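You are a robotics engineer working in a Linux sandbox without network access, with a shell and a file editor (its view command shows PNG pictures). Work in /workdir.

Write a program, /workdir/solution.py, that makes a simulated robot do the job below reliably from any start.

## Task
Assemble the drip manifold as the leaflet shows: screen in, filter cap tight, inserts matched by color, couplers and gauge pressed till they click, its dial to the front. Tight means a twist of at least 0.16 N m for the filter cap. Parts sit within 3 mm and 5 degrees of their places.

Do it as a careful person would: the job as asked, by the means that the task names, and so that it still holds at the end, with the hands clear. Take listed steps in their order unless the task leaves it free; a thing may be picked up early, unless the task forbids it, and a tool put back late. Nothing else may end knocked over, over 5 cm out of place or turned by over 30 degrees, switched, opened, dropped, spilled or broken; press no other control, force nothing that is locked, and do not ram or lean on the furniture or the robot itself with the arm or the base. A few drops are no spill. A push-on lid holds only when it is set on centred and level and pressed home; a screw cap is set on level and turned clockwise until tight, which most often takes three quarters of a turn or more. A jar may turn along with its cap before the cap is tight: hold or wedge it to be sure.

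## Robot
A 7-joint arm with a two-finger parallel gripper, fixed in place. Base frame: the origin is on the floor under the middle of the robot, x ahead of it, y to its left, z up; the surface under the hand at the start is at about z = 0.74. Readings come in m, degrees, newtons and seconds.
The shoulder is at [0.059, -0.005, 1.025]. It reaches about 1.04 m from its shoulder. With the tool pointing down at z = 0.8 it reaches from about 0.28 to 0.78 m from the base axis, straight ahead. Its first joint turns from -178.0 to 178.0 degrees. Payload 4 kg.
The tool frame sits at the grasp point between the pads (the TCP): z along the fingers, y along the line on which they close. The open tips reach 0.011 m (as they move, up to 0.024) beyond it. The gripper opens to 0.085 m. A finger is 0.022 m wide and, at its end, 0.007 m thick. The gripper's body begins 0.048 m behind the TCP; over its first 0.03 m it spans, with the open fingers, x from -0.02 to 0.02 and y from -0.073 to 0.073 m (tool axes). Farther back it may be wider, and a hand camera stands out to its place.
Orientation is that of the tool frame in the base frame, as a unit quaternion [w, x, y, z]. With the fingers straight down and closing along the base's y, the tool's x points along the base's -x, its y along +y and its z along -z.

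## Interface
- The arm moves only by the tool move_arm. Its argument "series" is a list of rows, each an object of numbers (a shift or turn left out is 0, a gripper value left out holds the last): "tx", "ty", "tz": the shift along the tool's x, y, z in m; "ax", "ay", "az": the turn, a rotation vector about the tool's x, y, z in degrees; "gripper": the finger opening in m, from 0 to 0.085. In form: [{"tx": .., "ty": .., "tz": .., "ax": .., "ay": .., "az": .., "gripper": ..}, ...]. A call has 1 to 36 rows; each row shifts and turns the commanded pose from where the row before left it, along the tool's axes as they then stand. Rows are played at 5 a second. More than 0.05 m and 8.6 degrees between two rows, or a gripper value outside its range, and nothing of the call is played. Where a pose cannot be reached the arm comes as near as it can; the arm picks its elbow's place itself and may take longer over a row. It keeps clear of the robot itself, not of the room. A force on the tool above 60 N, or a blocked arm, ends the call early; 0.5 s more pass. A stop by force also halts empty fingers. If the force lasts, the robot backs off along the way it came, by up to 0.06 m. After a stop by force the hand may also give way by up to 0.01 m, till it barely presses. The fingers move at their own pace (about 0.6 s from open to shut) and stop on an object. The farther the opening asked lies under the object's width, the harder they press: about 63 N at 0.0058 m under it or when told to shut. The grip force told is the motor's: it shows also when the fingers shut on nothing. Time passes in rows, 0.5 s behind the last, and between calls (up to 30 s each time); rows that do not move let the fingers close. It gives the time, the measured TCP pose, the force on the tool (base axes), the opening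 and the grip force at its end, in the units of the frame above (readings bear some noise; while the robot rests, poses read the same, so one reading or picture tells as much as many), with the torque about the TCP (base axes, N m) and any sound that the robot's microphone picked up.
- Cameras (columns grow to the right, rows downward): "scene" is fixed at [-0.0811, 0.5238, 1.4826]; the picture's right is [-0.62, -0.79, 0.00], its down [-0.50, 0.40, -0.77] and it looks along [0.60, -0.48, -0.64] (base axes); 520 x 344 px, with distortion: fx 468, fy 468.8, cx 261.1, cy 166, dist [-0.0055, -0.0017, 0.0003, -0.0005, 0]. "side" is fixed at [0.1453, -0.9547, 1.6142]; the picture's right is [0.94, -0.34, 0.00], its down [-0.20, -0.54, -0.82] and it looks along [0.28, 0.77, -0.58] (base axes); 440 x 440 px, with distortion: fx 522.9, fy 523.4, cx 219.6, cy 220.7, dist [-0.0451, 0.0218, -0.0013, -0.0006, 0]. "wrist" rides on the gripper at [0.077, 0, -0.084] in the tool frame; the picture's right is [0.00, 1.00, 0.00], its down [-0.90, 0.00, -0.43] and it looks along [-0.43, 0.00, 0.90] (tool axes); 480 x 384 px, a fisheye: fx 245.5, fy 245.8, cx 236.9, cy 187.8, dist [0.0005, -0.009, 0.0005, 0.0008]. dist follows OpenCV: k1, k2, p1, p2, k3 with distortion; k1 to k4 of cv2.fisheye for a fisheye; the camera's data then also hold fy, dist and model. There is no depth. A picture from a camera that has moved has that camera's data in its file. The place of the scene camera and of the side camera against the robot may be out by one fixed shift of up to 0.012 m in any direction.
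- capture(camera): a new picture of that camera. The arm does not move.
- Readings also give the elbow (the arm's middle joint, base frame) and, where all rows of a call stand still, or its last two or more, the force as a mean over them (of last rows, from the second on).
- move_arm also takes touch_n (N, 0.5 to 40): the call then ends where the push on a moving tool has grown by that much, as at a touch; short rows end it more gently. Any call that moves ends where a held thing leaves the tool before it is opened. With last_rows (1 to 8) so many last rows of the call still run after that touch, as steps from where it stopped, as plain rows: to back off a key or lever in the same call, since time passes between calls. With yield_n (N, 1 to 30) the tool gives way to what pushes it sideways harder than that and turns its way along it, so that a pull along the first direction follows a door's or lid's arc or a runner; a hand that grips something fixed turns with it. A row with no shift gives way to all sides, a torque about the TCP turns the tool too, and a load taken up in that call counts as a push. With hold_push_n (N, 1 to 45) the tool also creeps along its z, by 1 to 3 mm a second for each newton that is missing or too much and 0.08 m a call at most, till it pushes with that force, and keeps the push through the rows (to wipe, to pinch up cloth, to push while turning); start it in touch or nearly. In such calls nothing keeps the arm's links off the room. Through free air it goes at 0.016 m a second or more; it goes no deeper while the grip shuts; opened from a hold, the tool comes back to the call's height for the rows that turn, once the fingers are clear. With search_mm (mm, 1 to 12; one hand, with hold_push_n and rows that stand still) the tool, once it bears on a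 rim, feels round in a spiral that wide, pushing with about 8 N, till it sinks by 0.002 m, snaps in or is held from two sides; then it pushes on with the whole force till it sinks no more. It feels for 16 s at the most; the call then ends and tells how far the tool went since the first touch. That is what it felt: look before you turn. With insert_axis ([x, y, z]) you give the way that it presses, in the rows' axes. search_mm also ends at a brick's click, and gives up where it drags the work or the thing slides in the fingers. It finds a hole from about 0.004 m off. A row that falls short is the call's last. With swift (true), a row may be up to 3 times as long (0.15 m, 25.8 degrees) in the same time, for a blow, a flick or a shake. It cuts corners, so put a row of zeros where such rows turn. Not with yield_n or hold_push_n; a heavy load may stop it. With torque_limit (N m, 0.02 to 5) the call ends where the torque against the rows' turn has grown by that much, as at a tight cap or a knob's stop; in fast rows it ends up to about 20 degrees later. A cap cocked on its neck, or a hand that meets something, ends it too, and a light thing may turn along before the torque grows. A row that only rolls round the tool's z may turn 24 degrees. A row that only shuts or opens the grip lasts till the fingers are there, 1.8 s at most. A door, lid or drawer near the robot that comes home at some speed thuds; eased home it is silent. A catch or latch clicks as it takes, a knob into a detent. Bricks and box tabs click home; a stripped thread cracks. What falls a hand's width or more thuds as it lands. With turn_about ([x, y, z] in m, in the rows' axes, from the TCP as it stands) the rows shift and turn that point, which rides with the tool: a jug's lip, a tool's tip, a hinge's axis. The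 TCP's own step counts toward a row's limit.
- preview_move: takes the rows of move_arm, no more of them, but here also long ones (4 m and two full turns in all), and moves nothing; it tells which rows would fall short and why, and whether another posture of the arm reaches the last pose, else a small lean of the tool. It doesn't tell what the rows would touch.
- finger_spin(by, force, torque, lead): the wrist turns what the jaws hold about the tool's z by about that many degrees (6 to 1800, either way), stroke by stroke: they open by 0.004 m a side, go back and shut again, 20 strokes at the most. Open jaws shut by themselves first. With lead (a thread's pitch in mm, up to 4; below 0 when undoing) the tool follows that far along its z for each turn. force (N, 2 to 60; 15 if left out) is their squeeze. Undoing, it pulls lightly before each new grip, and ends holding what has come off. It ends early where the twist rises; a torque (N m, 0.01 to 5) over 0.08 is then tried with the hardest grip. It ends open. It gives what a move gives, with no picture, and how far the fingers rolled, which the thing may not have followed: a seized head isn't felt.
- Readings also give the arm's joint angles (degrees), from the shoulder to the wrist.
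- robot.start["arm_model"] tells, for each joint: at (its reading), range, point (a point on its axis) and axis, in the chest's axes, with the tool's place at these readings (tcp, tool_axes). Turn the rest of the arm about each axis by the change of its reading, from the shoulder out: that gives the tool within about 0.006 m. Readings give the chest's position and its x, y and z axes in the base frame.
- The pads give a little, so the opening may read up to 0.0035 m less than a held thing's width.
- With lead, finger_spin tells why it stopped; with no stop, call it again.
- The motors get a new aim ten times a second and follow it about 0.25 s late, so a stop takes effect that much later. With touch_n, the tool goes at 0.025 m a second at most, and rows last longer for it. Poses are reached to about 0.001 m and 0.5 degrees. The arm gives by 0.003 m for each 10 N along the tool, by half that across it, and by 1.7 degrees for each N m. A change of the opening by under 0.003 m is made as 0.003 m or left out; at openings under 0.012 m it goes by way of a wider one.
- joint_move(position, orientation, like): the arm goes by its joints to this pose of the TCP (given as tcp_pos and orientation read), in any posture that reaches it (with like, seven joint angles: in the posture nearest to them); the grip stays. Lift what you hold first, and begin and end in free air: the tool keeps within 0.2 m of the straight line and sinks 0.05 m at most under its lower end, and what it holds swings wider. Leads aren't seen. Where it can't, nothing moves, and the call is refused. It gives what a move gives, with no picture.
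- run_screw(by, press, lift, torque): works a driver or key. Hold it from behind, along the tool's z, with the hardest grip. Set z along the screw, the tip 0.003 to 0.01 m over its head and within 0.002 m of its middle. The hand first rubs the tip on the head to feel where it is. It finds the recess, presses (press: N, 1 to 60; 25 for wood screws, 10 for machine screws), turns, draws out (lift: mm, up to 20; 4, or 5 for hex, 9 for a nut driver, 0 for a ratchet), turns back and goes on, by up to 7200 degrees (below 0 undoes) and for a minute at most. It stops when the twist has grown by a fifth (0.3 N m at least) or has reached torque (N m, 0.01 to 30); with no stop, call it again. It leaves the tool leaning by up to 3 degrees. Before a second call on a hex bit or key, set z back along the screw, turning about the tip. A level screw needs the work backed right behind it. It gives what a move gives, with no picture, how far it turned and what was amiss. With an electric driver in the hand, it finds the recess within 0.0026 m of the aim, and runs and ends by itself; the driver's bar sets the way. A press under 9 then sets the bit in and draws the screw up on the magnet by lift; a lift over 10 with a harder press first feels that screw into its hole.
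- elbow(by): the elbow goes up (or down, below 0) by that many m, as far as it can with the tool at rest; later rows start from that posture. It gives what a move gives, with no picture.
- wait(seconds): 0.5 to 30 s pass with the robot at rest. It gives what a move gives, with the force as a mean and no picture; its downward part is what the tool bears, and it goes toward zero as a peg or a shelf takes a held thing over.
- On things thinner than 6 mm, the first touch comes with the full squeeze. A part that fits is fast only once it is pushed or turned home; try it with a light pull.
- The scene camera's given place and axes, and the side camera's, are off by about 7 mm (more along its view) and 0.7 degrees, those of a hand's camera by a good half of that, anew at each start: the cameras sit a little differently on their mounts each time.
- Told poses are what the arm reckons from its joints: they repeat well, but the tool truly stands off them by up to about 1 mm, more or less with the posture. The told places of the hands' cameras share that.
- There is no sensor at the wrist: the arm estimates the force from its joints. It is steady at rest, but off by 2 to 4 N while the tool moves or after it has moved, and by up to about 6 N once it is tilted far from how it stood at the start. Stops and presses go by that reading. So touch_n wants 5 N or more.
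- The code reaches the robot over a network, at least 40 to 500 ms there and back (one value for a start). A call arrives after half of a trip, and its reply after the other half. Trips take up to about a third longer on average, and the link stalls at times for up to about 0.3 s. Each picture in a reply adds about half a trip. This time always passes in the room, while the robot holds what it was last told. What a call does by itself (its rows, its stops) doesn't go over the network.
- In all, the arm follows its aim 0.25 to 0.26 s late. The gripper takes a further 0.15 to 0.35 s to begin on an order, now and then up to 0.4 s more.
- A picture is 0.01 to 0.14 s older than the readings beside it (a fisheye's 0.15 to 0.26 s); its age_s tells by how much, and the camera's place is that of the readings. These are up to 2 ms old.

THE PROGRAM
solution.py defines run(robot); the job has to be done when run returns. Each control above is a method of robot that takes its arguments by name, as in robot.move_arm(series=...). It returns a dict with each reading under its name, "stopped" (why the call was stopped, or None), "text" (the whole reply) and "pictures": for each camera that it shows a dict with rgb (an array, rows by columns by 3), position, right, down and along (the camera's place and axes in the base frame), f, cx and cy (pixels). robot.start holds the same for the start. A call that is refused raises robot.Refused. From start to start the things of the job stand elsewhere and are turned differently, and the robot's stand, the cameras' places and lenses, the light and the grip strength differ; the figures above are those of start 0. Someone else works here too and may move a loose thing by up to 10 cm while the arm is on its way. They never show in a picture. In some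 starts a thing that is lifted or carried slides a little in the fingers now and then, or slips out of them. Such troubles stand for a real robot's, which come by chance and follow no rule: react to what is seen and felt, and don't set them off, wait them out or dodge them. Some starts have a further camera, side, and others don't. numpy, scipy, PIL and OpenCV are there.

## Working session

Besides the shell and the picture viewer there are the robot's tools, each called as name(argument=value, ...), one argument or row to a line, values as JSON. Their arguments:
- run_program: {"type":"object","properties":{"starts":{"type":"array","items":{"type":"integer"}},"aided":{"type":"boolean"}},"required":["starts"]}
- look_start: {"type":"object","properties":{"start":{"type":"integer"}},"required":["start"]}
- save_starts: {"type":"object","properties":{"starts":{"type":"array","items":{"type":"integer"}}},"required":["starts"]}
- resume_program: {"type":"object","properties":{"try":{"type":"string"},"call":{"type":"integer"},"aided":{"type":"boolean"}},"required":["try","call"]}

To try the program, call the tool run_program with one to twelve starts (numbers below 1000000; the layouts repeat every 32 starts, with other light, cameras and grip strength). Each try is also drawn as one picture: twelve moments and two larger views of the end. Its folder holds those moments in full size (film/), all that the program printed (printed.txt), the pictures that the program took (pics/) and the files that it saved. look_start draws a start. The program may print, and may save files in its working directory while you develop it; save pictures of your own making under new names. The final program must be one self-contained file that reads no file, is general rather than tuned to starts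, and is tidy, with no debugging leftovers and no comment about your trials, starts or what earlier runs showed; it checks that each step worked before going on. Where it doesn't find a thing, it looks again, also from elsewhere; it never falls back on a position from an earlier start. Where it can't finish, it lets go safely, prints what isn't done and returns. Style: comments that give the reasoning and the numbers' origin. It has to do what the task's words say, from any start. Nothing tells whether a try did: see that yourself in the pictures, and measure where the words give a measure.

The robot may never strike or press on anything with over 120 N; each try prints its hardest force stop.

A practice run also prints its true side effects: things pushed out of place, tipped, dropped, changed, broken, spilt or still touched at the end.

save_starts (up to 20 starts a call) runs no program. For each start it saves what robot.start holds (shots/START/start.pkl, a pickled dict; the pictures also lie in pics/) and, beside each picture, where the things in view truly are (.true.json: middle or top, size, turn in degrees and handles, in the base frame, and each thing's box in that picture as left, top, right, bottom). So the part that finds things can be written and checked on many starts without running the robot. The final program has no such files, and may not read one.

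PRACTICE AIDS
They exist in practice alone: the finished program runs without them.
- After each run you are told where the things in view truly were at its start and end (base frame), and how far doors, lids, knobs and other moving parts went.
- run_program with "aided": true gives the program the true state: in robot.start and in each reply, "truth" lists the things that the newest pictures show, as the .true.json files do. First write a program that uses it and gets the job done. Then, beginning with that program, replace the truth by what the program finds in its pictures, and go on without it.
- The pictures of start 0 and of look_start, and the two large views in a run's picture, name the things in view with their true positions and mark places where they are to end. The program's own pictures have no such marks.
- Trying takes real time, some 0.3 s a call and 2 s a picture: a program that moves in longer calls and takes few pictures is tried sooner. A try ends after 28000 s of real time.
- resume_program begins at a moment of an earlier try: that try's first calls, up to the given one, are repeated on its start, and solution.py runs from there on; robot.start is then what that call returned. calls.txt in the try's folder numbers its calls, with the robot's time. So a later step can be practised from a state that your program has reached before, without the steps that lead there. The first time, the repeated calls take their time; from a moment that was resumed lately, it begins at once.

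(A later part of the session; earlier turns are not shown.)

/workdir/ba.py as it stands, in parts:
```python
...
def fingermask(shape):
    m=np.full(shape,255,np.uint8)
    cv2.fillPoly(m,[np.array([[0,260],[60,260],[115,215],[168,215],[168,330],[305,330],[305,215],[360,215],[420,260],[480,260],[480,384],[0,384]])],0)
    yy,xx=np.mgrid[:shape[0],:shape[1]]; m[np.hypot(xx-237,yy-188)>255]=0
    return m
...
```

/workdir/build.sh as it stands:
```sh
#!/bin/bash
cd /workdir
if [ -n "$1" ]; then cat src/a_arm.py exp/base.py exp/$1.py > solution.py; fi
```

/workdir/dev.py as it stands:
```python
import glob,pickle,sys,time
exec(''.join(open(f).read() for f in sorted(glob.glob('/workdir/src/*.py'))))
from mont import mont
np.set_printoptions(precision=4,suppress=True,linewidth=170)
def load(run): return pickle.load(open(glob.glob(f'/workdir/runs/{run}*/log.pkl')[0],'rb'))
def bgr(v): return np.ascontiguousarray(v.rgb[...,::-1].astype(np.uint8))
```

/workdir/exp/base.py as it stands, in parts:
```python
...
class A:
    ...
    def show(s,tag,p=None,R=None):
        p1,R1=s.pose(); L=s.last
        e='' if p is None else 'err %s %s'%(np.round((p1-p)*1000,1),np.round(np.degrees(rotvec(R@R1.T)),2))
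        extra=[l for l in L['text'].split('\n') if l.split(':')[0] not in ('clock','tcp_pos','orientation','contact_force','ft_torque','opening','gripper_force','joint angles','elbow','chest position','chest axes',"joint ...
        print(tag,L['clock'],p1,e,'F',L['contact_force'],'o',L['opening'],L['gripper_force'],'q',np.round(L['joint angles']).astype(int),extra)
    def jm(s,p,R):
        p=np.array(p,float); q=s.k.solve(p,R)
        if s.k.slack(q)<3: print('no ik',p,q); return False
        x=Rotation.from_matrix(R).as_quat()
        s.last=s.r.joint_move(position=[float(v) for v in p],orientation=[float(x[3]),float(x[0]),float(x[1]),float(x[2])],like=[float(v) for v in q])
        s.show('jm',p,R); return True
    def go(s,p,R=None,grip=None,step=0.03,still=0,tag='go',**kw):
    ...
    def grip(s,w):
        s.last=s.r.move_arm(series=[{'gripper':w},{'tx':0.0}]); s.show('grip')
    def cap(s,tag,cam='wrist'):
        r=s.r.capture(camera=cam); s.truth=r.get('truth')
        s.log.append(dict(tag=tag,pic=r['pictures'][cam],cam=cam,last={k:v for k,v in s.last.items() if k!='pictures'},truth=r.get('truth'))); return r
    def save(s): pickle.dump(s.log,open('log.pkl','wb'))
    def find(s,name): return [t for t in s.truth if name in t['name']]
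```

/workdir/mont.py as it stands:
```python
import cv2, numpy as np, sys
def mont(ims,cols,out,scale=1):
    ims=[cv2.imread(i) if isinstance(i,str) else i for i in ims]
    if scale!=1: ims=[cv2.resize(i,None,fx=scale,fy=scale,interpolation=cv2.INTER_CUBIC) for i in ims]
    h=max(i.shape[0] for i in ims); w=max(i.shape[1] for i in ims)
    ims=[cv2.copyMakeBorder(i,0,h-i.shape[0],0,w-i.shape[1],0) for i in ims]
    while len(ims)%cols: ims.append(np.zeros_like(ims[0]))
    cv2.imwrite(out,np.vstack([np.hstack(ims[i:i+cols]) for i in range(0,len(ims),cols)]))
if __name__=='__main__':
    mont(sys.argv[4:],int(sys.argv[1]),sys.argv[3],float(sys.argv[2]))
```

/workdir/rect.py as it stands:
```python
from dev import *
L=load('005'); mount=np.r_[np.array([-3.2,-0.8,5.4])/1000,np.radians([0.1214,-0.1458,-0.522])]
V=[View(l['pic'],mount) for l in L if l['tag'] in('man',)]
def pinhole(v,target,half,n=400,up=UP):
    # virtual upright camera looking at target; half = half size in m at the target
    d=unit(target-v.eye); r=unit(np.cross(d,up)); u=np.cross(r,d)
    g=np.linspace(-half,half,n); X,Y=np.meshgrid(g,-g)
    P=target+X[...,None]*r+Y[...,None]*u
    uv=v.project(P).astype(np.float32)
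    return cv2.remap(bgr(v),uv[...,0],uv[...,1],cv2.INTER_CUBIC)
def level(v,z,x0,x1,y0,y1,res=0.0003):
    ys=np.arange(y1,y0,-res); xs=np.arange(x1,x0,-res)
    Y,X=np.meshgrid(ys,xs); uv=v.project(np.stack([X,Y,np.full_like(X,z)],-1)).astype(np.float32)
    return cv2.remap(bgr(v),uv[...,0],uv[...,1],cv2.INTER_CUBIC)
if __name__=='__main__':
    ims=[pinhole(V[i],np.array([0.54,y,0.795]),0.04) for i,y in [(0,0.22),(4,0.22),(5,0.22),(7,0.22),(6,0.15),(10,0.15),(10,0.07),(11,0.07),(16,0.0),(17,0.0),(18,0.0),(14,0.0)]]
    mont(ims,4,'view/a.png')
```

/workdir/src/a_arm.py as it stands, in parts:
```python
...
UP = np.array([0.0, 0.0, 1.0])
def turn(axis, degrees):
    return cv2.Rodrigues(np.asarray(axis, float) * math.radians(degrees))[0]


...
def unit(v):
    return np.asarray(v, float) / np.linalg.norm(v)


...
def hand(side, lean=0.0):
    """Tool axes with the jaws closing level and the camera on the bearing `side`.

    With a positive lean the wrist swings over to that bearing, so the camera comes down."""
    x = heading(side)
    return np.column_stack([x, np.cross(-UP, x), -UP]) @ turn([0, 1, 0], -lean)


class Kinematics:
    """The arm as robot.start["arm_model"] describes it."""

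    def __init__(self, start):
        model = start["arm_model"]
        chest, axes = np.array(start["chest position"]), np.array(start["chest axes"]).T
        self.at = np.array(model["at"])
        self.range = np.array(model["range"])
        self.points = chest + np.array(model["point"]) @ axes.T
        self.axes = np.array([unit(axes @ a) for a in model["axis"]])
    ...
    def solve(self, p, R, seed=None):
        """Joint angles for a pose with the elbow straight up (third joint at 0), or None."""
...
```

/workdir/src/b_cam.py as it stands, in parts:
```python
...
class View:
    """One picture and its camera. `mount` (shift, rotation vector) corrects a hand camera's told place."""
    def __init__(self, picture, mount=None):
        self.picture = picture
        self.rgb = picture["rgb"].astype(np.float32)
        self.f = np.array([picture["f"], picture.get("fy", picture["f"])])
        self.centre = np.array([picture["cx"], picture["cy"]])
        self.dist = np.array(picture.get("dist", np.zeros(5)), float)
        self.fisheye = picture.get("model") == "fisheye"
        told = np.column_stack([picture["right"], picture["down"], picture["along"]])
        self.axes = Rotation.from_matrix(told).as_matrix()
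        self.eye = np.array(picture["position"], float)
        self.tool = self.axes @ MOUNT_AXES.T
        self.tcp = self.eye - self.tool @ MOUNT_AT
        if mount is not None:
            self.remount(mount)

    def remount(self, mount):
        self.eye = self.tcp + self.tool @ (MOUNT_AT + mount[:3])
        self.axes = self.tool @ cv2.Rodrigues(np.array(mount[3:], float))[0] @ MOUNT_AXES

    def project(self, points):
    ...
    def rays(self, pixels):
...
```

View /workdir/view/a.png

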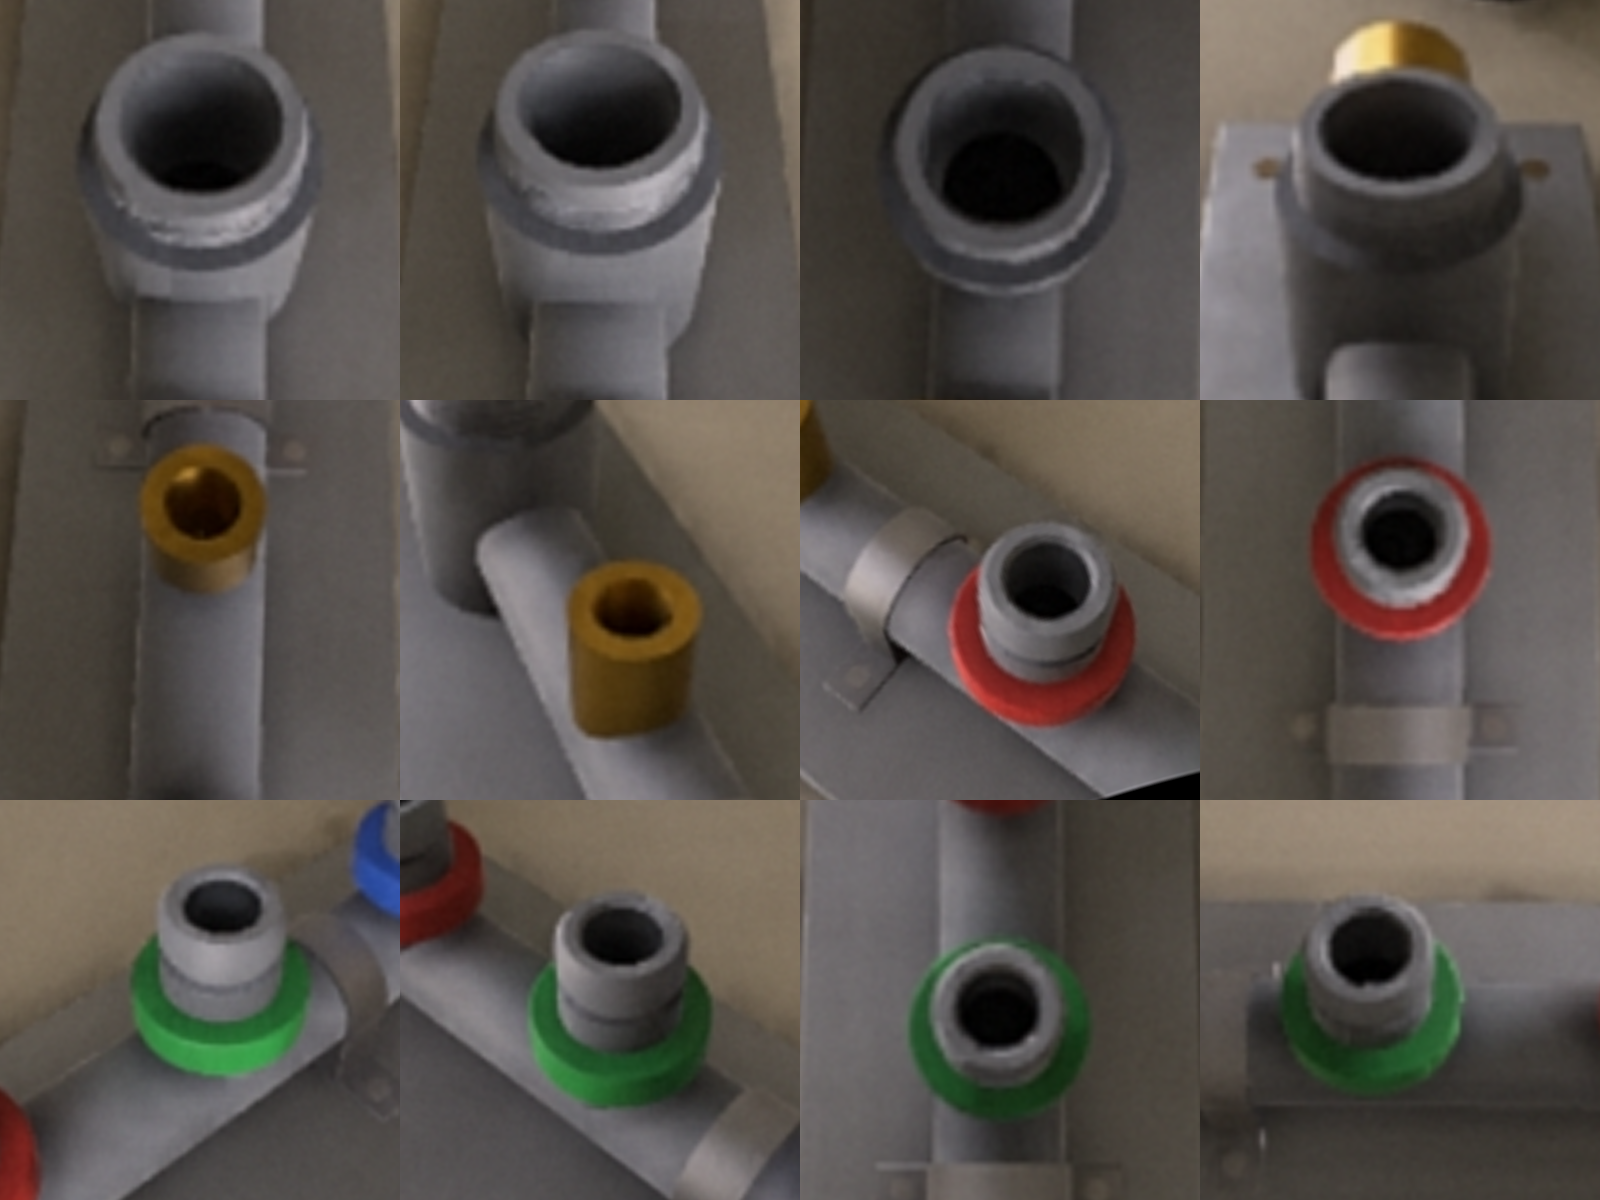

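```bash
cd /workdir; cat > src/c_fit.py <<'E'


# Typical colours (RGB) of the surfaces. Only the way in which two of them differ is used, not their level.
PAINTS = dict(
    ground=(140, 130, 112), black=(45, 43, 43), orange=(175, 80, 28), yellow=(205, 160, 25), mesh=(125, 120, 120),
    red=(175, 45, 40), green=(35, 125, 50), blue=(45, 75, 165), brass=(135, 90, 18), white=(205, 195, 190),
    grey=(115, 112, 115), hole=(35, 33, 33), brass_hole=(60, 35, 5), plate=(92, 90, 88), screw=(88, 68, 40))
PAINT = {name: i for i, name in enumerate(PAINTS)}
# Brightness counts half, as shading changes it too; then red against green, and yellow against blue.
OPPONENT = np.array([[0.17, 0.17, 0.17], [0.71, -0.71, 0.0], [0.41, 0.41, -0.82]], np.float32)
PAINT_COLOURS = np.array(list(PAINTS.values()), np.float32) @ OPPONENT.T


def frame_along(axis):
    """Axes whose z is `axis`; x is level where that decides anything."""
    z = unit(axis)
    x = unit(np.cross(UP, z)) if abs(z[2]) < 0.99 else unit(np.cross([0.0, 1.0, 0.0], z))
    return np.column_stack([x, np.cross(z, x), z])


class Solid:
    """A turned shape. Its profile lists (radius, height, paint of the stretch that starts there) in mm."""

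    def __init__(self, profile, at=(0, 0, 0), axis=UP):
        self.r = np.array([p[0] for p in profile]) / 1000
        self.h = np.array([p[1] for p in profile]) / 1000
        self.paint = np.array([PAINT[p[2]] for p in profile[:-1]])
        self.at, self.axes = np.array(at) / 1000, frame_along(axis)

    def cast(self, eye, rays):
        """Distance to the first surface along each ray (inf for a miss), and that surface's paint."""
        o, d = (eye - self.at) @ self.axes, (rays @ self.axes)[:, None, :]
        r, h, dr, dh = self.r[:-1], self.h[:-1], np.diff(self.r), np.diff(self.h)
        flat = np.abs(dh) < 1e-6
        with np.errstate(all="ignore"):
            slope = dr / np.where(flat, 1.0, dh)
            base, grow = r + slope * (o[2] - h), slope * d[..., 2]
            a = d[..., 0] ** 2 + d[..., 1] ** 2 - grow ** 2
            b = o[0] * d[..., 0] + o[1] * d[..., 1] - base * grow
            root = np.sqrt(b * b - a * (o[0] ** 2 + o[1] ** 2 - base ** 2))
            t = np.where(flat, (h - o[2]) / d[..., 2], np.stack([(-b - root) / a, (-b + root) / a]))
            radius = np.hypot(o[0] + t * d[..., 0], o[1] + t * d[..., 1])
            share = np.where(flat, (radius - r) / dr, (o[2] + t * d[..., 2] - h) / dh)
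            t = np.where((share >= 0) & (share <= 1) & (t > 0), t, np.inf).min(0)
        return t.min(1), self.paint[t.argmin(1)]

    def lines(self, eye, spacing):
        """Points and tangents on all rims and on the lines where the sides turn away from the eye."""
        o = (eye - self.at) @ self.axes
        points, tangents = [], []
        for r, h in zip(self.r, self.h):
            a = np.linspace(0, 2 * math.pi, int(2 * math.pi * r / spacing), endpoint=False)
            points.append(np.column_stack([r * np.cos(a), r * np.sin(a), np.full_like(a, h)]))
            tangents.append(np.column_stack([-np.sin(a), np.cos(a), 0 * a]))
        for r, h, dr, dh in zip(self.r, self.h, np.diff(self.r), np.diff(self.h)):
            cosine = (r + dr / dh * (o[2] - h)) / math.hypot(o[0], o[1]) if abs(dh) > 1e-6 else 2.0
            count = int(math.hypot(dr, dh) / spacing)
            for sign in (-1, 1) if abs(cosine) < 1 and count else ():
                a = math.atan2(o[1], o[0]) + sign * math.acos(cosine)
                out, share = np.array([math.cos(a), math.sin(a), 0.0]), (np.arange(count)[:, None] + 0.5) / count
                points.append((r + dr * share) * out + (h + dh * share) * UP)
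                tangents.append(np.tile(unit(dr * out + dh * UP), (count, 1)))
        return np.vstack(points) @ self.axes.T + self.at, np.vstack(tangents) @ self.axes.T


class Shape:
    """A thing made of turned shapes, seen against a `ground` paint."""

    def __init__(self, solids, ground="ground"):
        self.solids, self.ground = solids, PAINT[ground]

    def cast(self, eye, rays):
        depth, paint = np.full(len(rays), np.inf), np.full(len(rays), self.ground)
        for solid in self.solids:
            t, p = solid.cast(eye, rays)
            depth, paint = np.minimum(t, depth), np.where(t < depth, p, paint)
        return depth, paint

    def paints(self, view, R, p, pixels):
        return self.cast((view.eye - p) @ R, view.rays(pixels) @ R)[1]

    def outline(self, view, R, p):
        """The visible borders between paints: points (own frame), pixels, normals and the step in colour."""
        eye = (view.eye - p) @ R
        parts = [s.lines(eye, 2.0 * np.linalg.norm(eye - s.at) / view.f[0]) for s in self.solids]
        points, tangents = np.vstack([a for a, _ in parts]), np.vstack([b for _, b in parts])
        pixels = view.project(points @ R.T + p)
        along = view.project((points + 1e-4 * tangents) @ R.T + p) - pixels
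        normals = along[:, ::-1] * [1, -1] / np.maximum(np.linalg.norm(along, axis=1), 1e-9)[:, None]
        distance = np.linalg.norm(points - eye, axis=1)
        keep = view.shows(pixels) & (self.cast(eye, (points - eye) / distance[:, None])[0] > distance - 5e-4)
        points, pixels, normals = points[keep], pixels[keep], normals[keep]
        # A border counts where the paints differ right at it and each lasts for 1.5 px, the width of the blur.
        far_in, near_in, near_out, far_out = (self.paints(view, R, p, pixels + k * normals) for k in (-1.5, -0.15, 0.15, 1.5))
        step = PAINT_COLOURS[far_out] - PAINT_COLOURS[far_in]
        keep = (far_in == near_in) & (far_out == near_out) & (np.linalg.norm(step, axis=1) > 15)
        return points[keep], pixels[keep], normals[keep], step[keep]


def sample(image, pixels):
    pixels = np.asarray(pixels, np.float32)
    flat = pixels.reshape(-1, 1, 2) if pixels.ndim == 2 else pixels
    out = cv2.remap(image, flat[..., 0], flat[..., 1], cv2.INTER_CUBIC, borderMode=cv2.BORDER_REPLICATE)
    return out.reshape(pixels.shape[:-1] + image.shape[2:])


def find_edges(view, pixels, normals, step, reach):
    """Offset of the expected colour step along each normal (px), and its contrast as a share of the typical one."""
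    if not len(pixels):
        return np.zeros(0), np.zeros(0)
    offsets = np.arange(-reach - 1.5, reach + 1.51, 0.5)
    size = np.linalg.norm(step, axis=1)
    colours = sample(view.opponent, pixels[:, None] + offsets[:, None] * normals[:, None])
    profile = np.einsum("nkc,nc->nk", colours, step / size[:, None] ** 2)
    rise, offsets = profile[:, 4:] - profile[:, :-4], offsets[2:-2]
    best = 1 + np.argmax(rise[:, 1:-1] * np.exp(-0.5 * (offsets[1:-1] / reach) ** 2), axis=1)
    before, peak, after = (rise[np.arange(len(rise)), best + k] for k in (-1, 0, 1))
    bend = np.minimum(before - 2 * peak + after, -1e-6)
    between = 0.5 * (before - after) / bend
    return offsets[best] + 0.5 * np.clip(between, -1, 1), np.where(np.abs(between) <= 1, np.maximum(peak, 0), 0)


def fit_edges(sights, x, spread, reaches=(8, 5, 3, 2, 2)):
    """Least squares of outlines against the pictures' edges, starting at x and held to it within `spread`.

    sights(x) lists (shape, view, axes, position). Returns x and the share of the outlines that lies on an edge."""
    start, x, spread = np.array(x, float), np.array(x, float), np.array(spread, float)
    agree = 0.0
    for reach in reaches:
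        found = []
        for shape, view, R, p in sights(x):
            points, pixels, normals, step = shape.outline(view, R, p)
            offset, contrast = find_edges(view, pixels, normals, step, reach)
            found.append((points, normals, pixels + offset[:, None] * normals, contrast))
        contrast = np.concatenate([f[3] for f in found])
        if len(contrast) < 8:
            return x, 0.0

        def misses(y):
            return np.concatenate([((view.project(points @ R.T + p) - edge) * normals).sum(1)
                                   for (_, view, R, p), (points, normals, edge, _) in zip(sights(y), found)])

        miss = misses(x)
        J = np.column_stack([(misses(x + 0.01 * d) - miss) / 0.01 for d in np.diag(spread)])
        move, left = np.zeros(len(x)), miss
        for tolerance in (reach, reach / 2, reach / 4, reach / 4):
            weight = np.minimum(contrast / 0.4, 1) ** 2 / (1 + (left / tolerance) ** 2) ** 2
            move = -np.linalg.solve(J.T @ (J * weight[:, None]) + np.eye(len(x)), J.T @ (weight * miss) + (x - start) / spread)
            left = miss + J @ move
        x = x + move * spread
        agree = float(np.mean((np.abs(left) < 1.0) & (contrast > 0.12)))
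    return x, agree
E
python3 - <<'E'
s=open('/workdir/src/b_cam.py').read()
s=s.replace('''        self.rgb = picture["rgb"].astype(np.float32)
''','''        self.rgb = picture["rgb"].astype(np.float32)
        self.opponent = self.rgb @ OPPONENT.T
        self.free = np.ones(self.rgb.shape[:2], bool)
''')
s+='''
    def shows(self, pixels):
        """Which of these pixels lie in the picture and are not covered by the hand."""
        u, v = np.moveaxis(np.round(pixels).astype(int), -1, 0)
        rows, columns = self.free.shape
        inside = (u > 3) & (v > 3) & (u < columns - 4) & (v < rows - 4)
        return inside & self.free[np.clip(v, 0, rows - 1), np.clip(u, 0, columns - 1)]
'''
open('/workdir/src/b_cam.py','w').write(s)
E
cat >> dev.py <<'E'
def overlay(view,sights,scale=3,box=None,reach=2):
    im=cv2.resize(bgr(view),None,fx=scale,fy=scale,interpolation=cv2.INTER_CUBIC)
    allp=[]
    for shape,R,p in sights:
        pts,px,n,st=shape.outline(view,R,p); off,con=find_edges(view,px,n,st,reach); allp.append(px)
        for a,o,c in zip(px,off,con):
            cv2.circle(im,tuple(np.round(((a+0.5)*scale-0.5)*8).astype(int).tolist()),6,(0,255,0) if abs(o)<0.5 and c>0.12 else (0,255,255) if abs(o)<1 and c>0.12 else (255,0,255),-1,cv2.LINE_AA,3)
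    if box:
        allp=np.vstack(allp)
        c=((allp.min(0)+allp.max(0))/2*scale).astype(int) if len(allp) else np.array([240,190])*scale
        im=cv2.copyMakeBorder(im,box,box,box,box,0)[c[1]+box//2:c[1]+box//2+box,c[0]+box//2:c[0]+box//2+box]
    return im
def locate(shape,P):
    # (solid, segment, share, angle) for points on the shape
    best=np.full(len(P),np.inf); out=np.zeros((len(P),4))
    for si,s in enumerate(shape.solids):
        q=(P-s.at)@s.axes; r=np.hypot(q[:,0],q[:,1]); h=q[:,2]; a=np.arctan2(q[:,1],q[:,0])
        for k in range(len(s.r)-1):
            d=np.array([s.r[k+1]-s.r[k],s.h[k+1]-s.h[k]]); f=np.clip(((r-s.r[k])*d[0]+(h-s.h[k])*d[1])/(d@d),0,1)
            e=np.hypot(r-s.r[k]-f*d[0],h-s.h[k]-f*d[1]); m=e<best-1e-9
            best[m]=e[m]; out[m]=np.c_[np.full(len(P),si),np.full(len(P),k),f,a][m]
    return out
def place(shape,loc):
    P=np.zeros((len(loc),3))
    for si,s in enumerate(shape.solids):
        m=loc[:,0]==si; k=loc[m,1].astype(int); f=loc[m,2]; a=loc[m,3]
        r=s.r[k]*(1-f)+s.r[k+1]*f; h=s.h[k]*(1-f)+s.h[k+1]*f
        P[m]=np.c_[r*np.cos(a),r*np.sin(a),h]@s.axes.T+s.at
    return P
def fit_shape(build,params,sights,x,spread,reaches=(5,4,3,2,2,2),psig=2.0):
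    # build(dict)->shape ; sights(x)->[(view,R,p)]
    names=list(params); n=len(x); z0=np.r_[x,[params[k] for k in names]]; z=z0.copy(); sp=np.r_[spread,[psig]*len(names)]
    for reach in reaches:
        sh=build(dict(zip(names,z[n:]))); found=[]
        for v,R,p in sights(z[:n]):
            pts,px,nn,st=sh.outline(v,R,p); off,con=find_edges(v,px,nn,st,reach)
            found.append((locate(sh,pts),nn,px+off[:,None]*nn,con))
        con=np.concatenate([f[3] for f in found])
        def miss(y):
            s2=build(dict(zip(names,y[n:])))
            return np.concatenate([((v.project(place(s2,l)@R.T+p)-e)*nn).sum(1) for (v,R,p),(l,nn,e,_) in zip(sights(y[:n]),found)])
        m=miss(z); J=np.column_stack([(miss(z+0.01*d)-m)/0.01 for d in np.diag(sp)]); left=m
        for tol in (reach,reach/2,reach/4,reach/4):
            w=np.minimum(con/0.4,1)**2/(1+(left/tol)**2)**2
            mv=-np.linalg.solve(J.T@(J*w[:,None])+np.eye(len(z)),J.T@(w*m)+(z-z0)/sp); left=m+J@mv
        z=z+mv*sp
    print('n',len(m),'median',np.median(np.abs(left[con>0.2])).round(3),'agree',np.mean((np.abs(left)<1)&(con>0.12)).round(3))
    return z[:n],dict(zip(names,np.round(z[n:],2).tolist()))
E
cat > geo_man.py <<'E'
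from dev import *
from ba import fingermask
L=load('005'); mount=np.r_[np.array([-3.2,-0.8,5.4])/1000,np.radians([0.1214,-0.1458,-0.522])]
V=[View(l['pic'],mount) for l in L if l['tag'] in('man',)]
for v in V: v.free=fingermask(v.free.shape)>0
from rect import level
ims=[level(V[19],z,0.48,0.60,-0.14,0.32) for z in (0.745,0.785,0.81)]
for im in ims:
    for y in np.arange(-0.12,0.32,0.02):
        u=int((0.32-y)/0.0003); cv2.line(im,(u,0),(u,12),(0,0,255)); cv2.putText(im,'%d'%round((0.09-y)*1000),(u-10,25),0,0.4,(0,0,255))
    for x in np.arange(0.48,0.6,0.02):
        u=int((0.6-x)/0.0003); cv2.line(im,(0,u),(12,u),(0,0,255)); cv2.putText(im,'%d'%round((x-0.54)*1000),(14,u+4),0,0.4,(0,0,255))
mont(ims,1,'view/a.png')
E
python3 geo_man.py
```

```text
(no output)
```

View /workdir/view/a.png

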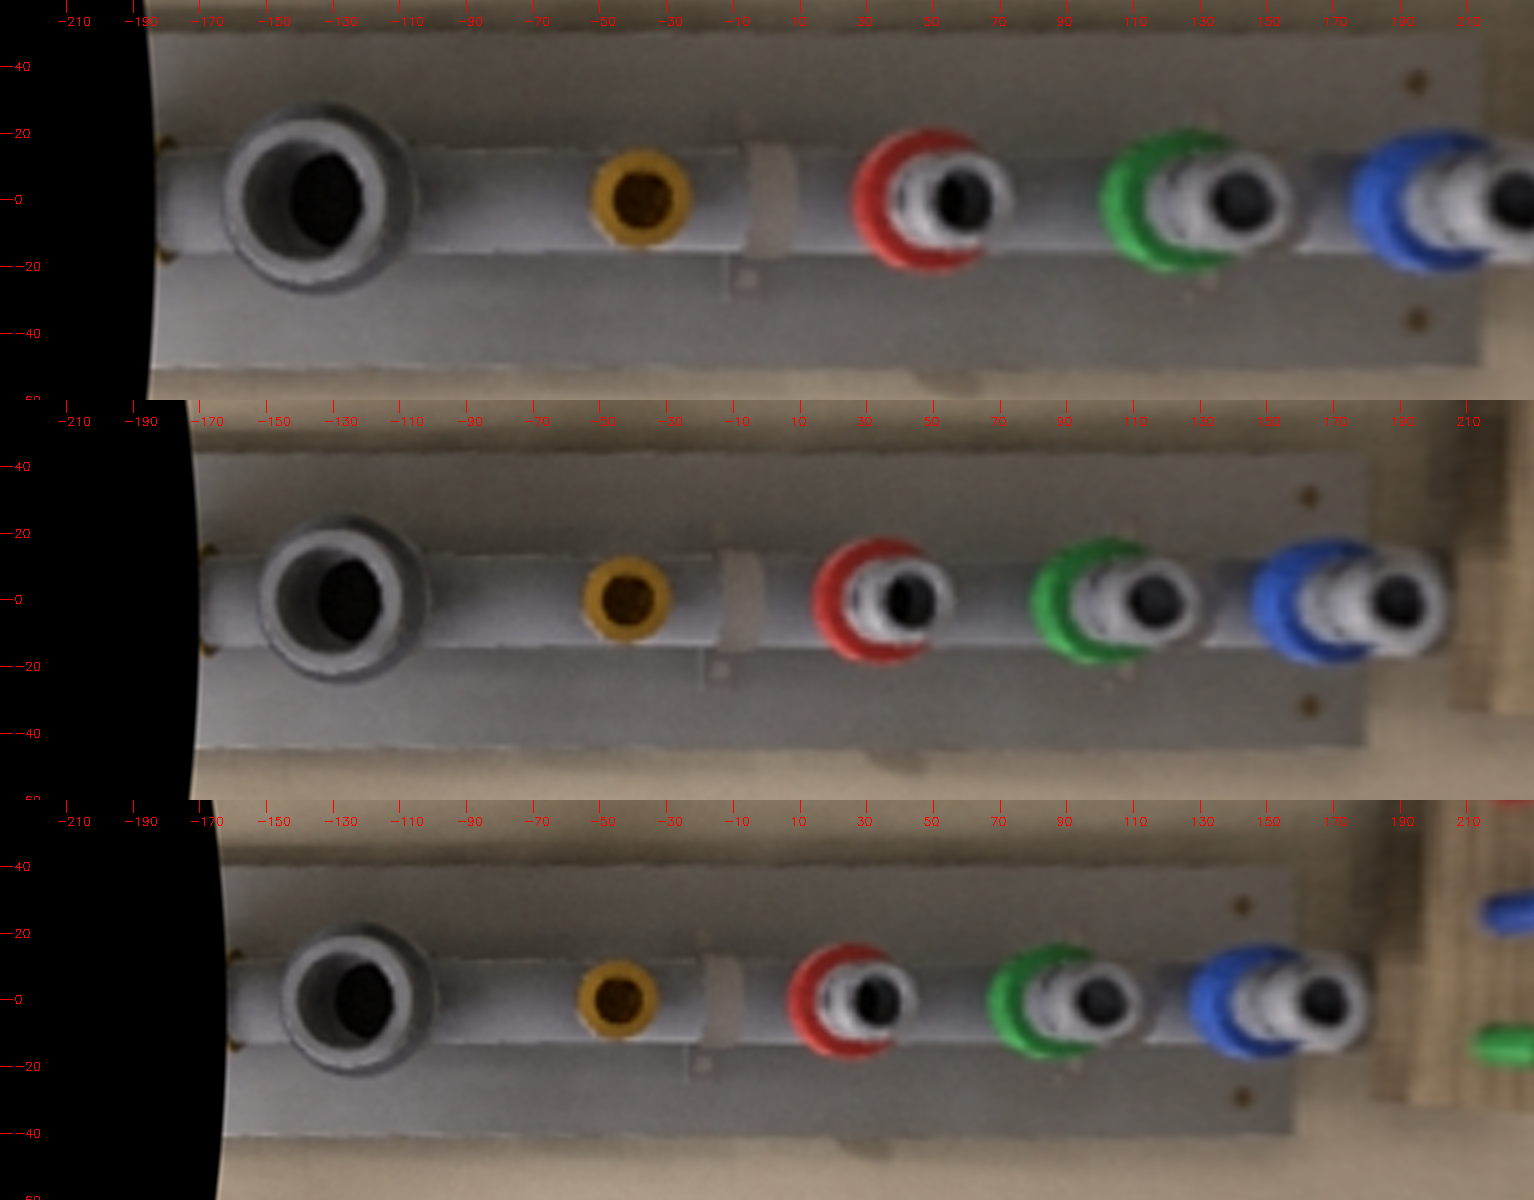

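```bash
cd /workdir; cat > geo_man.py <<'E'
from dev import *
from ba import fingermask
L=load('005'); mount=np.r_[np.array([-3.2,-0.8,5.4])/1000,np.radians([0.1214,-0.1458,-0.522])]
V=[View(l['pic'],mount) for l in L if l['tag'] in('man',)]
for v in V: v.free=fingermask(v.free.shape)>0
par=dict(hx=-125,hr=15,hz=77,gx=-45,gr=12,gi=7.5,gz=62,rx=30,nx=95,bx=160,cr=18,c0=44,c1=52,orr=12,oi=8,oz=76,sx=190,sy=35,sr=3.5,sz=6,pz=30,pr=13,e0=-200,e1=-175,er=16)
def build(q):
    g=type('o',(),q)
    S=[Solid([(24,5,'grey'),(24,64,'grey'),(20,64,'grey'),(20,g.hz,'grey'),(g.hr,g.hz,'hole'),(g.hr,30,'hole'),(0,30,'')],(g.hx,0,0)),
       Solid([(g.gr,35,'brass'),(g.gr,g.gz,'brass'),(g.gi,g.gz,'brass_hole'),(g.gi,45,'brass_hole'),(0,45,'')],(g.gx,0,0)),
       Solid([(g.pr,-175,'grey'),(g.pr,-140,'')],(0,0,g.pz),(1,0,0)),Solid([(g.pr,-110,'grey'),(g.pr,195,'')],(0,0,g.pz),(1,0,0)),
       Solid([(0,g.e0,'brass'),(g.er,g.e0,'brass'),(g.er,g.e1,'brass'),(0,g.e1,'')],(0,0,g.pz),(1,0,0))]
    for x,c in ((g.rx,'red'),(g.nx,'green'),(g.bx,'blue')):
        S.append(Solid([(0,g.c0,c),(g.cr,g.c0,c),(g.cr,g.c1,c),(g.orr,g.c1,'grey'),(g.orr,g.oz-1.5,'grey'),(g.orr-1.5,g.oz,'grey'),(g.oi,g.oz,'hole'),(g.oi,55,'hole'),(0,55,'')],(x,0,0)))
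    for sx in(-1,1):
        for sy in(-1,1): S.append(Solid([(g.sr,g.sz,'screw'),(0,g.sz,'')],(sx*g.sx,sy*g.sy,0)))
    return Shape(S,'plate')
def sights(x):
    for v in V: v.remount(x[:6])
    return [(v,turn(UP,-90+x[8]),np.array([0.54+x[6],0.09+x[7],0.74])) for v in V]
t=time.time()
x,q=fit_shape(build,par,sights,np.r_[mount,0,0,0],[.003]*3+[.005]*3+[.001,.0001,.5],reaches=(8,6,4,3,2,2))
print(time.time()-t,x[:3]*1000,np.degrees(x[3:6]),x[6:],q)
sh=build(q); S=sights(x)
mont([overlay(S[i][0],[(sh,*S[i][1:])],2) for i in (2,10,16,8)],2,'view/a.png',0.85)
E
python3 geo_man.py
```

```text
n 8091 median 0.224 agree 0.915
5.304525852203369 [-3.1596 -1.1416  5.4703] [ 0.0586 -0.1628 -0.5734] [-0.0001 -0.0002 -0.0083] {'hx': -124.6, 'hr': 14.56, 'hz': 78.41, 'gx': -44.57, 'gr': 11.79, 'gi': 7.04, 'gz': 68.27, 'rx': 30.3, 'nx': 95.38, 'bx': 160.39, 'cr': 17.85, 'c0': 49.27, 'c1': 58.21, 'orr': 12.01, 'oi': 7.19, 'oz': 77.46, 'sx': 189.56, 'sy': 35.01, 'sr': 3.56, 'sz': 10.9, 'pz': 32.57, 'pr': 12.2, 'e0': -199.32, 'e1': -171.44, 'er': 17.11}
```

View /workdir/view/a.png

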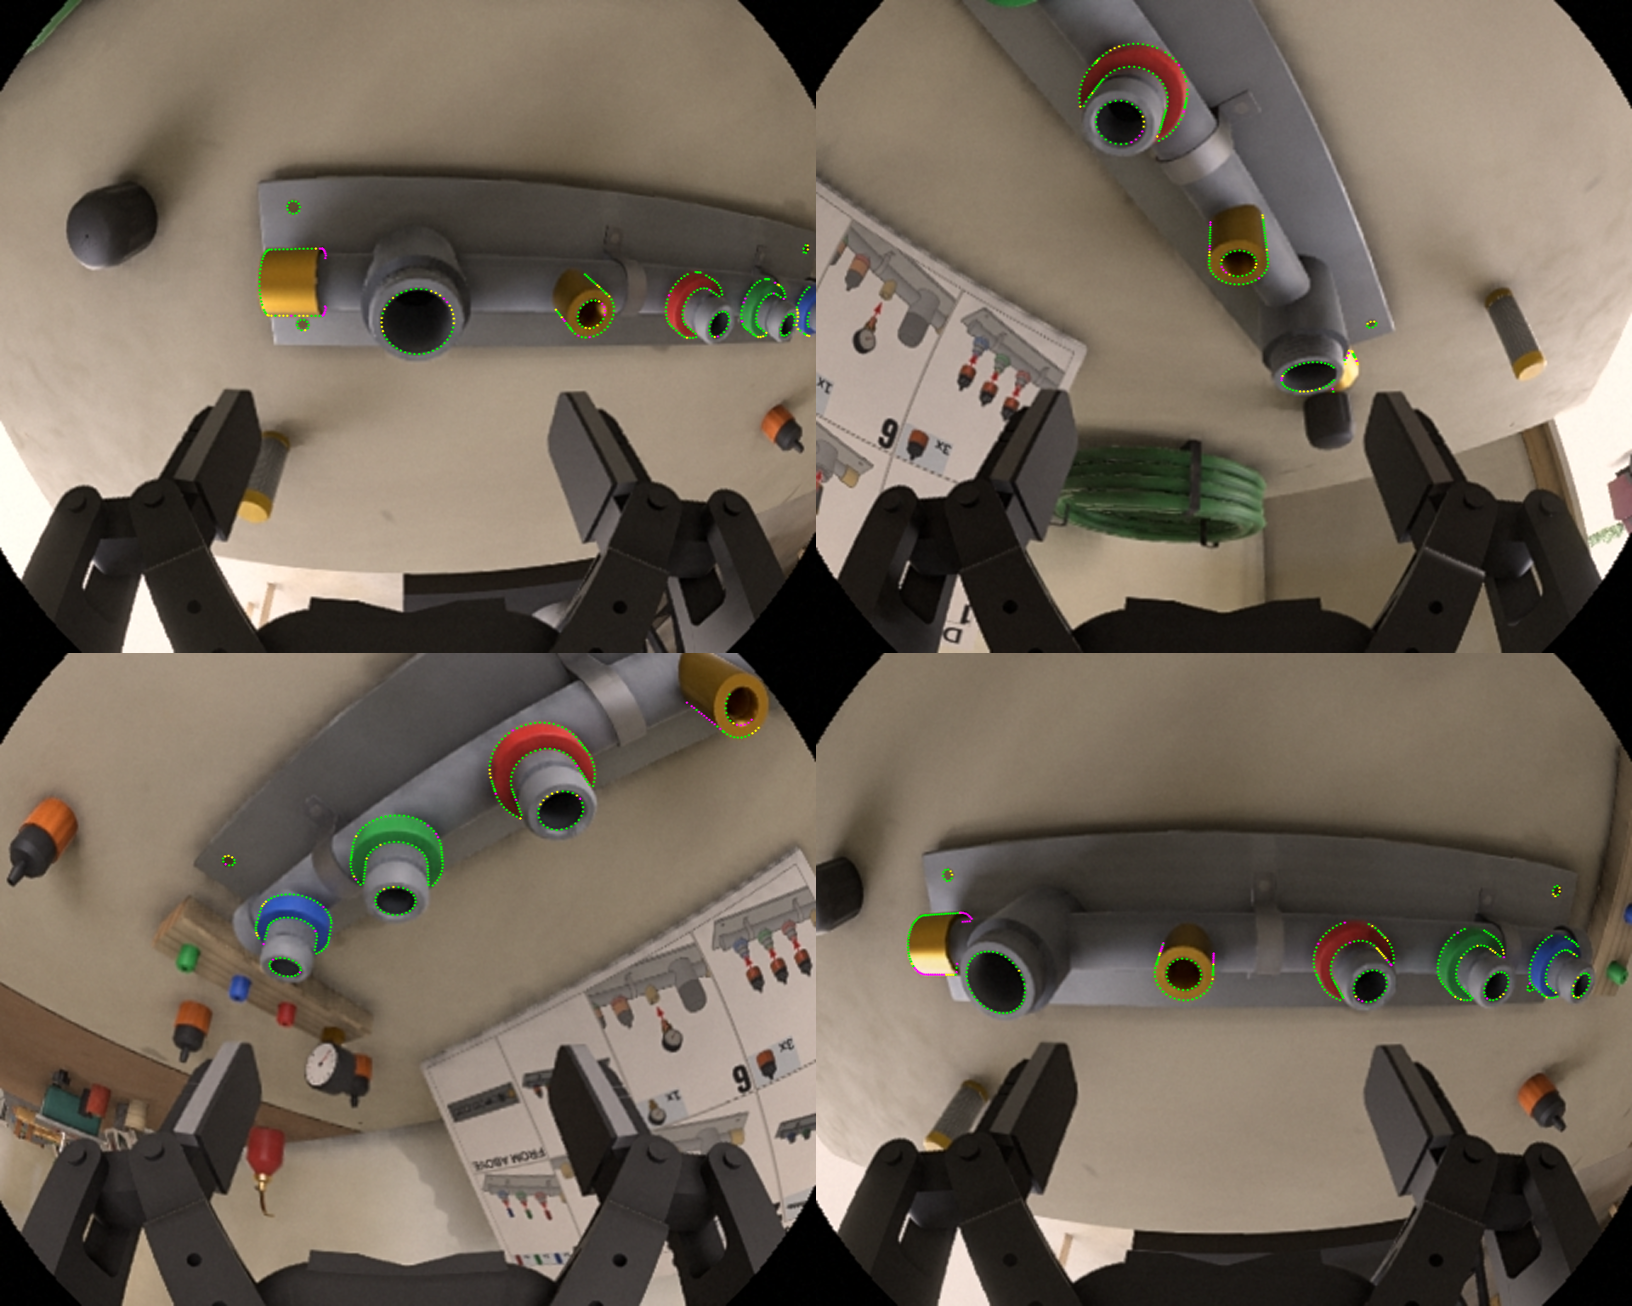

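```bash
cd /workdir; cat > exp/mech1.py <<'E'
def run(robot):
    a=A(robot)
    import builtins
    a.jm([0.55,0.1,1.02],hand(140)); a.cap('over')
    M=np.array([0.54,0.09,0.74])
    def port(x): return M+[0,-x/1000,0]
    def views(tag,c,z,sides):
        for side,lean in sides:
            if a.jm([c[0],c[1],z],hand(side,lean)): a.cap(tag)
    c=np.array([0.4,0.317,0.775])
    a.jm([c[0],c[1],0.9],hand(90))
    views('screen',c,0.845,[(120,0),(120,25),(60,-25),(0,0),(-60,25),(90,0)])
    a.go([c[0],c[1],0.819]); a.cap('screen')
    a.grip(0.02); a.cap('screen_h')
    a.go([c[0],c[1],0.91]); a.cap('screen_h')
    h=port(-125)
    a.jm([h[0],h[1],0.91],hand(90)); a.cap('screen_h')
    a.go([h[0],h[1],0.90]); a.cap('screen_h')
    a.go([h[0],h[1],0.835],touch_n=8,step=0.005,tag='ins'); a.cap('screen_h')
    a.grip(0.05); a.cap('screen_in')
    a.go([h[0],h[1],0.93],grip=0.085); a.cap('screen_in')
    c=np.array([0.574,0.398,0.762])
    a.jm([c[0],c[1],0.9],hand(90))
    views('cap',c,0.83,[(120,0),(120,25),(60,-25),(0,0),(-60,25),(90,0)])
    a.go([c[0],c[1],0.782]); a.cap('cap')
    a.grip(0.04); a.cap('cap_h')
    a.go([c[0],c[1],0.91]); a.cap('cap_h')
    a.jm([h[0],h[1],0.91],hand(90)); a.cap('cap_h')
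    a.go([h[0],h[1],0.84],touch_n=8,step=0.005,tag='capon'); a.cap('cap_h')
    a.last=robot.finger_spin(by=720,force=20,torque=0.25,lead=3); a.show('spin'); a.cap('cap_in')
    a.go([h[0],h[1],0.93],grip=0.085); a.cap('cap_in')
    print(a.find('cap'),a.find('screen'))
    a.save()
E
./build.sh mech1; sed -i 's/s.show(.jm.,p,R); return True/return True/' exp/base.py; ./build.sh mech1
```

```text
(no output)
```

run_program(
  starts=[0],
  aided=true,
)

```text
start 0: the program ran to its end; ended at 165 s after 58 calls; force stops 0; side effects: none; picture: runs/006_start0/film.png
truly, at the start (base frame, m): filter screen middle [0.4, 0.317, 0.775], turned -75.0 degrees; red flow insert middle [0.617, -0.184, 0.761], turned -93.0 degrees; green flow insert middle [0.525, -0.179, 0.761], turned -93.0 degrees; blue flow insert middle [0.571, -0.182, 0.761], turned -93.0 degrees; filter cap middle [0.574, 0.398, 0.762], turned -109.0 degrees; pressure gauge middle [0.669, -0.187, 0.781], turned -93.0 degrees; hose coupler middle [0.395, -0.164, 0.768], turned -59.0 degrees; hose coupler middle [0.583, -0.303, 0.768], turned -82.0 degrees; hose coupler middle [0.762, -0.253, 0.768], turned -58.0 degrees; parts holder middle [0.597, -0.183, 0.751], turned -93.0 degrees
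truly, at the end (base frame, m): filter screen middle [0.539, 0.215, 0.807], turned -75.0 degrees; red flow insert middle [0.617, -0.184, 0.761], turned -93.0 degrees; green flow insert middle [0.525, -0.179, 0.761], turned -93.0 degrees; blue flow insert middle [0.571, -0.182, 0.761], turned -93.0 degrees; filter cap middle [0.54, 0.215, 0.829], turned -109.0 degrees; pressure gauge middle [0.669, -0.187, 0.781], turned -93.0 degrees; hose coupler middle [0.395, -0.164, 0.768], turned -59.0 degrees; hose coupler middle [0.583, -0.303, 0.768], turned -82.0 degrees; hose coupler middle [0.762, -0.253, 0.768], turned -58.0 degrees; drip manifold middle [0.54, 0.09, 0.779], turned -90.0 degrees; leaflet middle [0.853, 0.028, 0.873], turned -77.0 degrees; parts holder middle [0.597, -0.183, 0.751], turned -93.0 degrees
go 50.8 [0.3997 0.3179 0.8191] err [-0.3  0.9  0.1] [0. 0. 0.] F [0.3, 0.3, -1.6] o 0.0853 0.1 q [ 42  37  -2 100   1  43  46] []
grip 53.7 [0.3996 0.3174 0.8191]  F [0.5, -0.1, -2.2] o 0.0252 42.2 q [ 42  37  -2 101   1  42  46] ['mean force: [0.32, -0.06, -2.0]']
go 55.7 [0.3994 0.317  0.9099] err [-0.6  0.  -0.1] [-0.   -0.16  0.  ] F [0.4, -2.2, -2.1] o 0.0252 41.7 q [42 29 -1 95  1 56 46] []
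go 59.8 [0.5397 0.2149 0.9009] err [-0.3 -0.1  0.9] [0. 0. 0.] F [0.2, -1.0, -1.2] o 0.0252 41.7 q [24 37 -1 82  0 61 65] []
ins 63.8 [0.5396 0.2154 0.8506] err [-0.4  0.4 15.6] [0. 0. 0.] F [0.7, -0.9, -0.4] o 0.0252 41.3 q [23 40 -1 86  1 54 65] ["stopped in row 13: the force on the tool changed by as much as was asked; the commanded pose now lies on the row's line, as far along as the tool got"]
grip 66.0 [0.5394 0.2155 0.8506]  F [0.6, -1.0, -1.0] o 0.05 0.0 q [23 40 -1 86  1 54 65] ['mean force: [0.61, -0.95, -0.98]']
go 67.9 [0.5399 0.2141 0.9305] err [-0.1 -0.9  0.5] [0. 0. 0.] F [-0.4, -0.7, -3.3] o 0.0848 0.0 q [23 35 -2 80  1 65 65] []
go 99.0 [0.5741 0.3982 0.7824] err [0.1 0.2 0.4] [0. 0. 0.] F [0.5, -0.5, -3.1] o 0.0848 0.1 q [37 61 -1 55  1 64 52] []
grip 101.4 [0.5739 0.398  0.7825]  F [-0.2, -1.6, -1.0] o 0.0489 61.7 q [37 61 -1 55  1 64 52] ['mean force: [0.04, -1.33, -2.2]']
go 103.7 [0.5738 0.3978 0.9095] err [-0.2 -0.2 -0.5] [-0.08 -0.08  0.16] F [1.3, -1.6, -3.2] o 0.0489 62.0 q [37 54 -2 46  1 80 52] []
capon 110.6 [0.5404 0.2149 0.8552] err [ 0.4 -0.1 15.2] [-0.08  0.08  0.  ] F [-0.1, -1.0, -1.4] o 0.0489 61.8 q [23 40 -2 86  1 54 65] ["stopped in row 13: the force on the tool changed by as much as was asked; the commanded pose now lies on the row's line, as far along as the tool got"]
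spin 162.6 [0.5402 0.2147 0.8501]  F [0.0, -0.9, -2.0] o 0.0715 0.0 q [ 41  42  29  87 -23  57 -95] ['mean force: [0.02, -0.94, -1.99]', 'fingers rolled: 720.0', 'strokes: 5']
go 164.5 [0.5403 0.2159 0.9303] err [0.3 0.9 0.3] [ 0.    0.   -0.08] F [0.1, 0.0, -2.4] o 0.0853 0.1 q [ 42  37  31  80 -20  68 -98] []
[{'name': 'filter cap', 'centre': [0.54, 0.215, 0.829], 'size': [0.049, 0.047, 0.044], 'yaw': -109.0, 'tilt': 0, 'foot_top_z': [0.807, 0.851]}] [{'name': 'filter screen', 'centre': [0.539, 0.215, 0.807], 'size': [0.026, 0.026, 0.07], 'yaw': -75.0, 'tilt': 0, 'foot_top_z': [0.772, 0.842]}]
```

```bash
cd /workdir; cat > exp/mech2.py <<'E'
def run(robot):
    a=A.__new__(A); a.r=robot; a.last=robot.start; a.log=[]; a.truth=None
    print(robot.start.keys())
    a.k=Kinematics(robot.start if 'arm_model' in robot.start else pickle.load(open('/workdir/shots/0/start.pkl','rb')))
    a.last=robot.wait(seconds=0.5)
    M=np.array([0.54,0.09,0.74])
    def port(x): return M+[0,-x/1000,0]
    def views(tag,c,z,sides):
        for side,lean in sides:
            if a.jm([c[0],c[1],z],hand(side,lean)): a.cap(tag)
    h=port(-125)
    a.jm([h[0],h[1],0.93],hand(90))
    a.go([h[0],h[1],0.85],still=1)
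    a.last=robot.finger_spin(by=720,force=20,torque=0.25,lead=3); a.show('spin'); a.cap('cap_in')
    print(a.find('cap'))
    a.go([h[0],h[1],0.93],grip=0.085); a.cap('cap_in')
    c=np.array([0.617,-0.184,0.761])
    a.jm([c[0],c[1],0.92],hand(90))
    views('gauge',[0.669,-0.187],0.86,[(120,0),(150,25),(-120,25),(0,0),(-90,25),(90,25),(90,0)])
    a.jm([c[0],c[1],0.88],hand(-90))
    a.grip(0.03)
    views('insert',c,0.83,[(-120,0),(-150,25),(-90,25),(-90,0)])
    a.go([c[0],c[1],0.81],still=1); a.cap('insert')
    a.go([c[0],c[1],0.792],still=1); a.cap('insert')
    a.grip(0.012); a.cap('insert_h')
    a.go([c[0],c[1],0.83],step=0.01); a.cap('insert_h')
    a.go([c[0],c[1],0.90]); a.cap('insert_h')
    h=port(30)
    a.jm([h[0],h[1],0.9],hand(-90))
    a.go([h[0],h[1],0.872],still=1); a.cap('insert_h')
    a.go([h[0],h[1],0.84],touch_n=8,step=0.005,tag='ins'); a.cap('insert_h'); print(a.find('red'))
    a.grip(0.03); a.cap('insert_in'); print(a.find('red'))
    a.go([h[0],h[1],0.88]); a.cap('insert_in')
    a.go([h[0],h[1],0.92],grip=0.085)
    a.save()
E
./build.sh mech2
```

```text
(no output)
```

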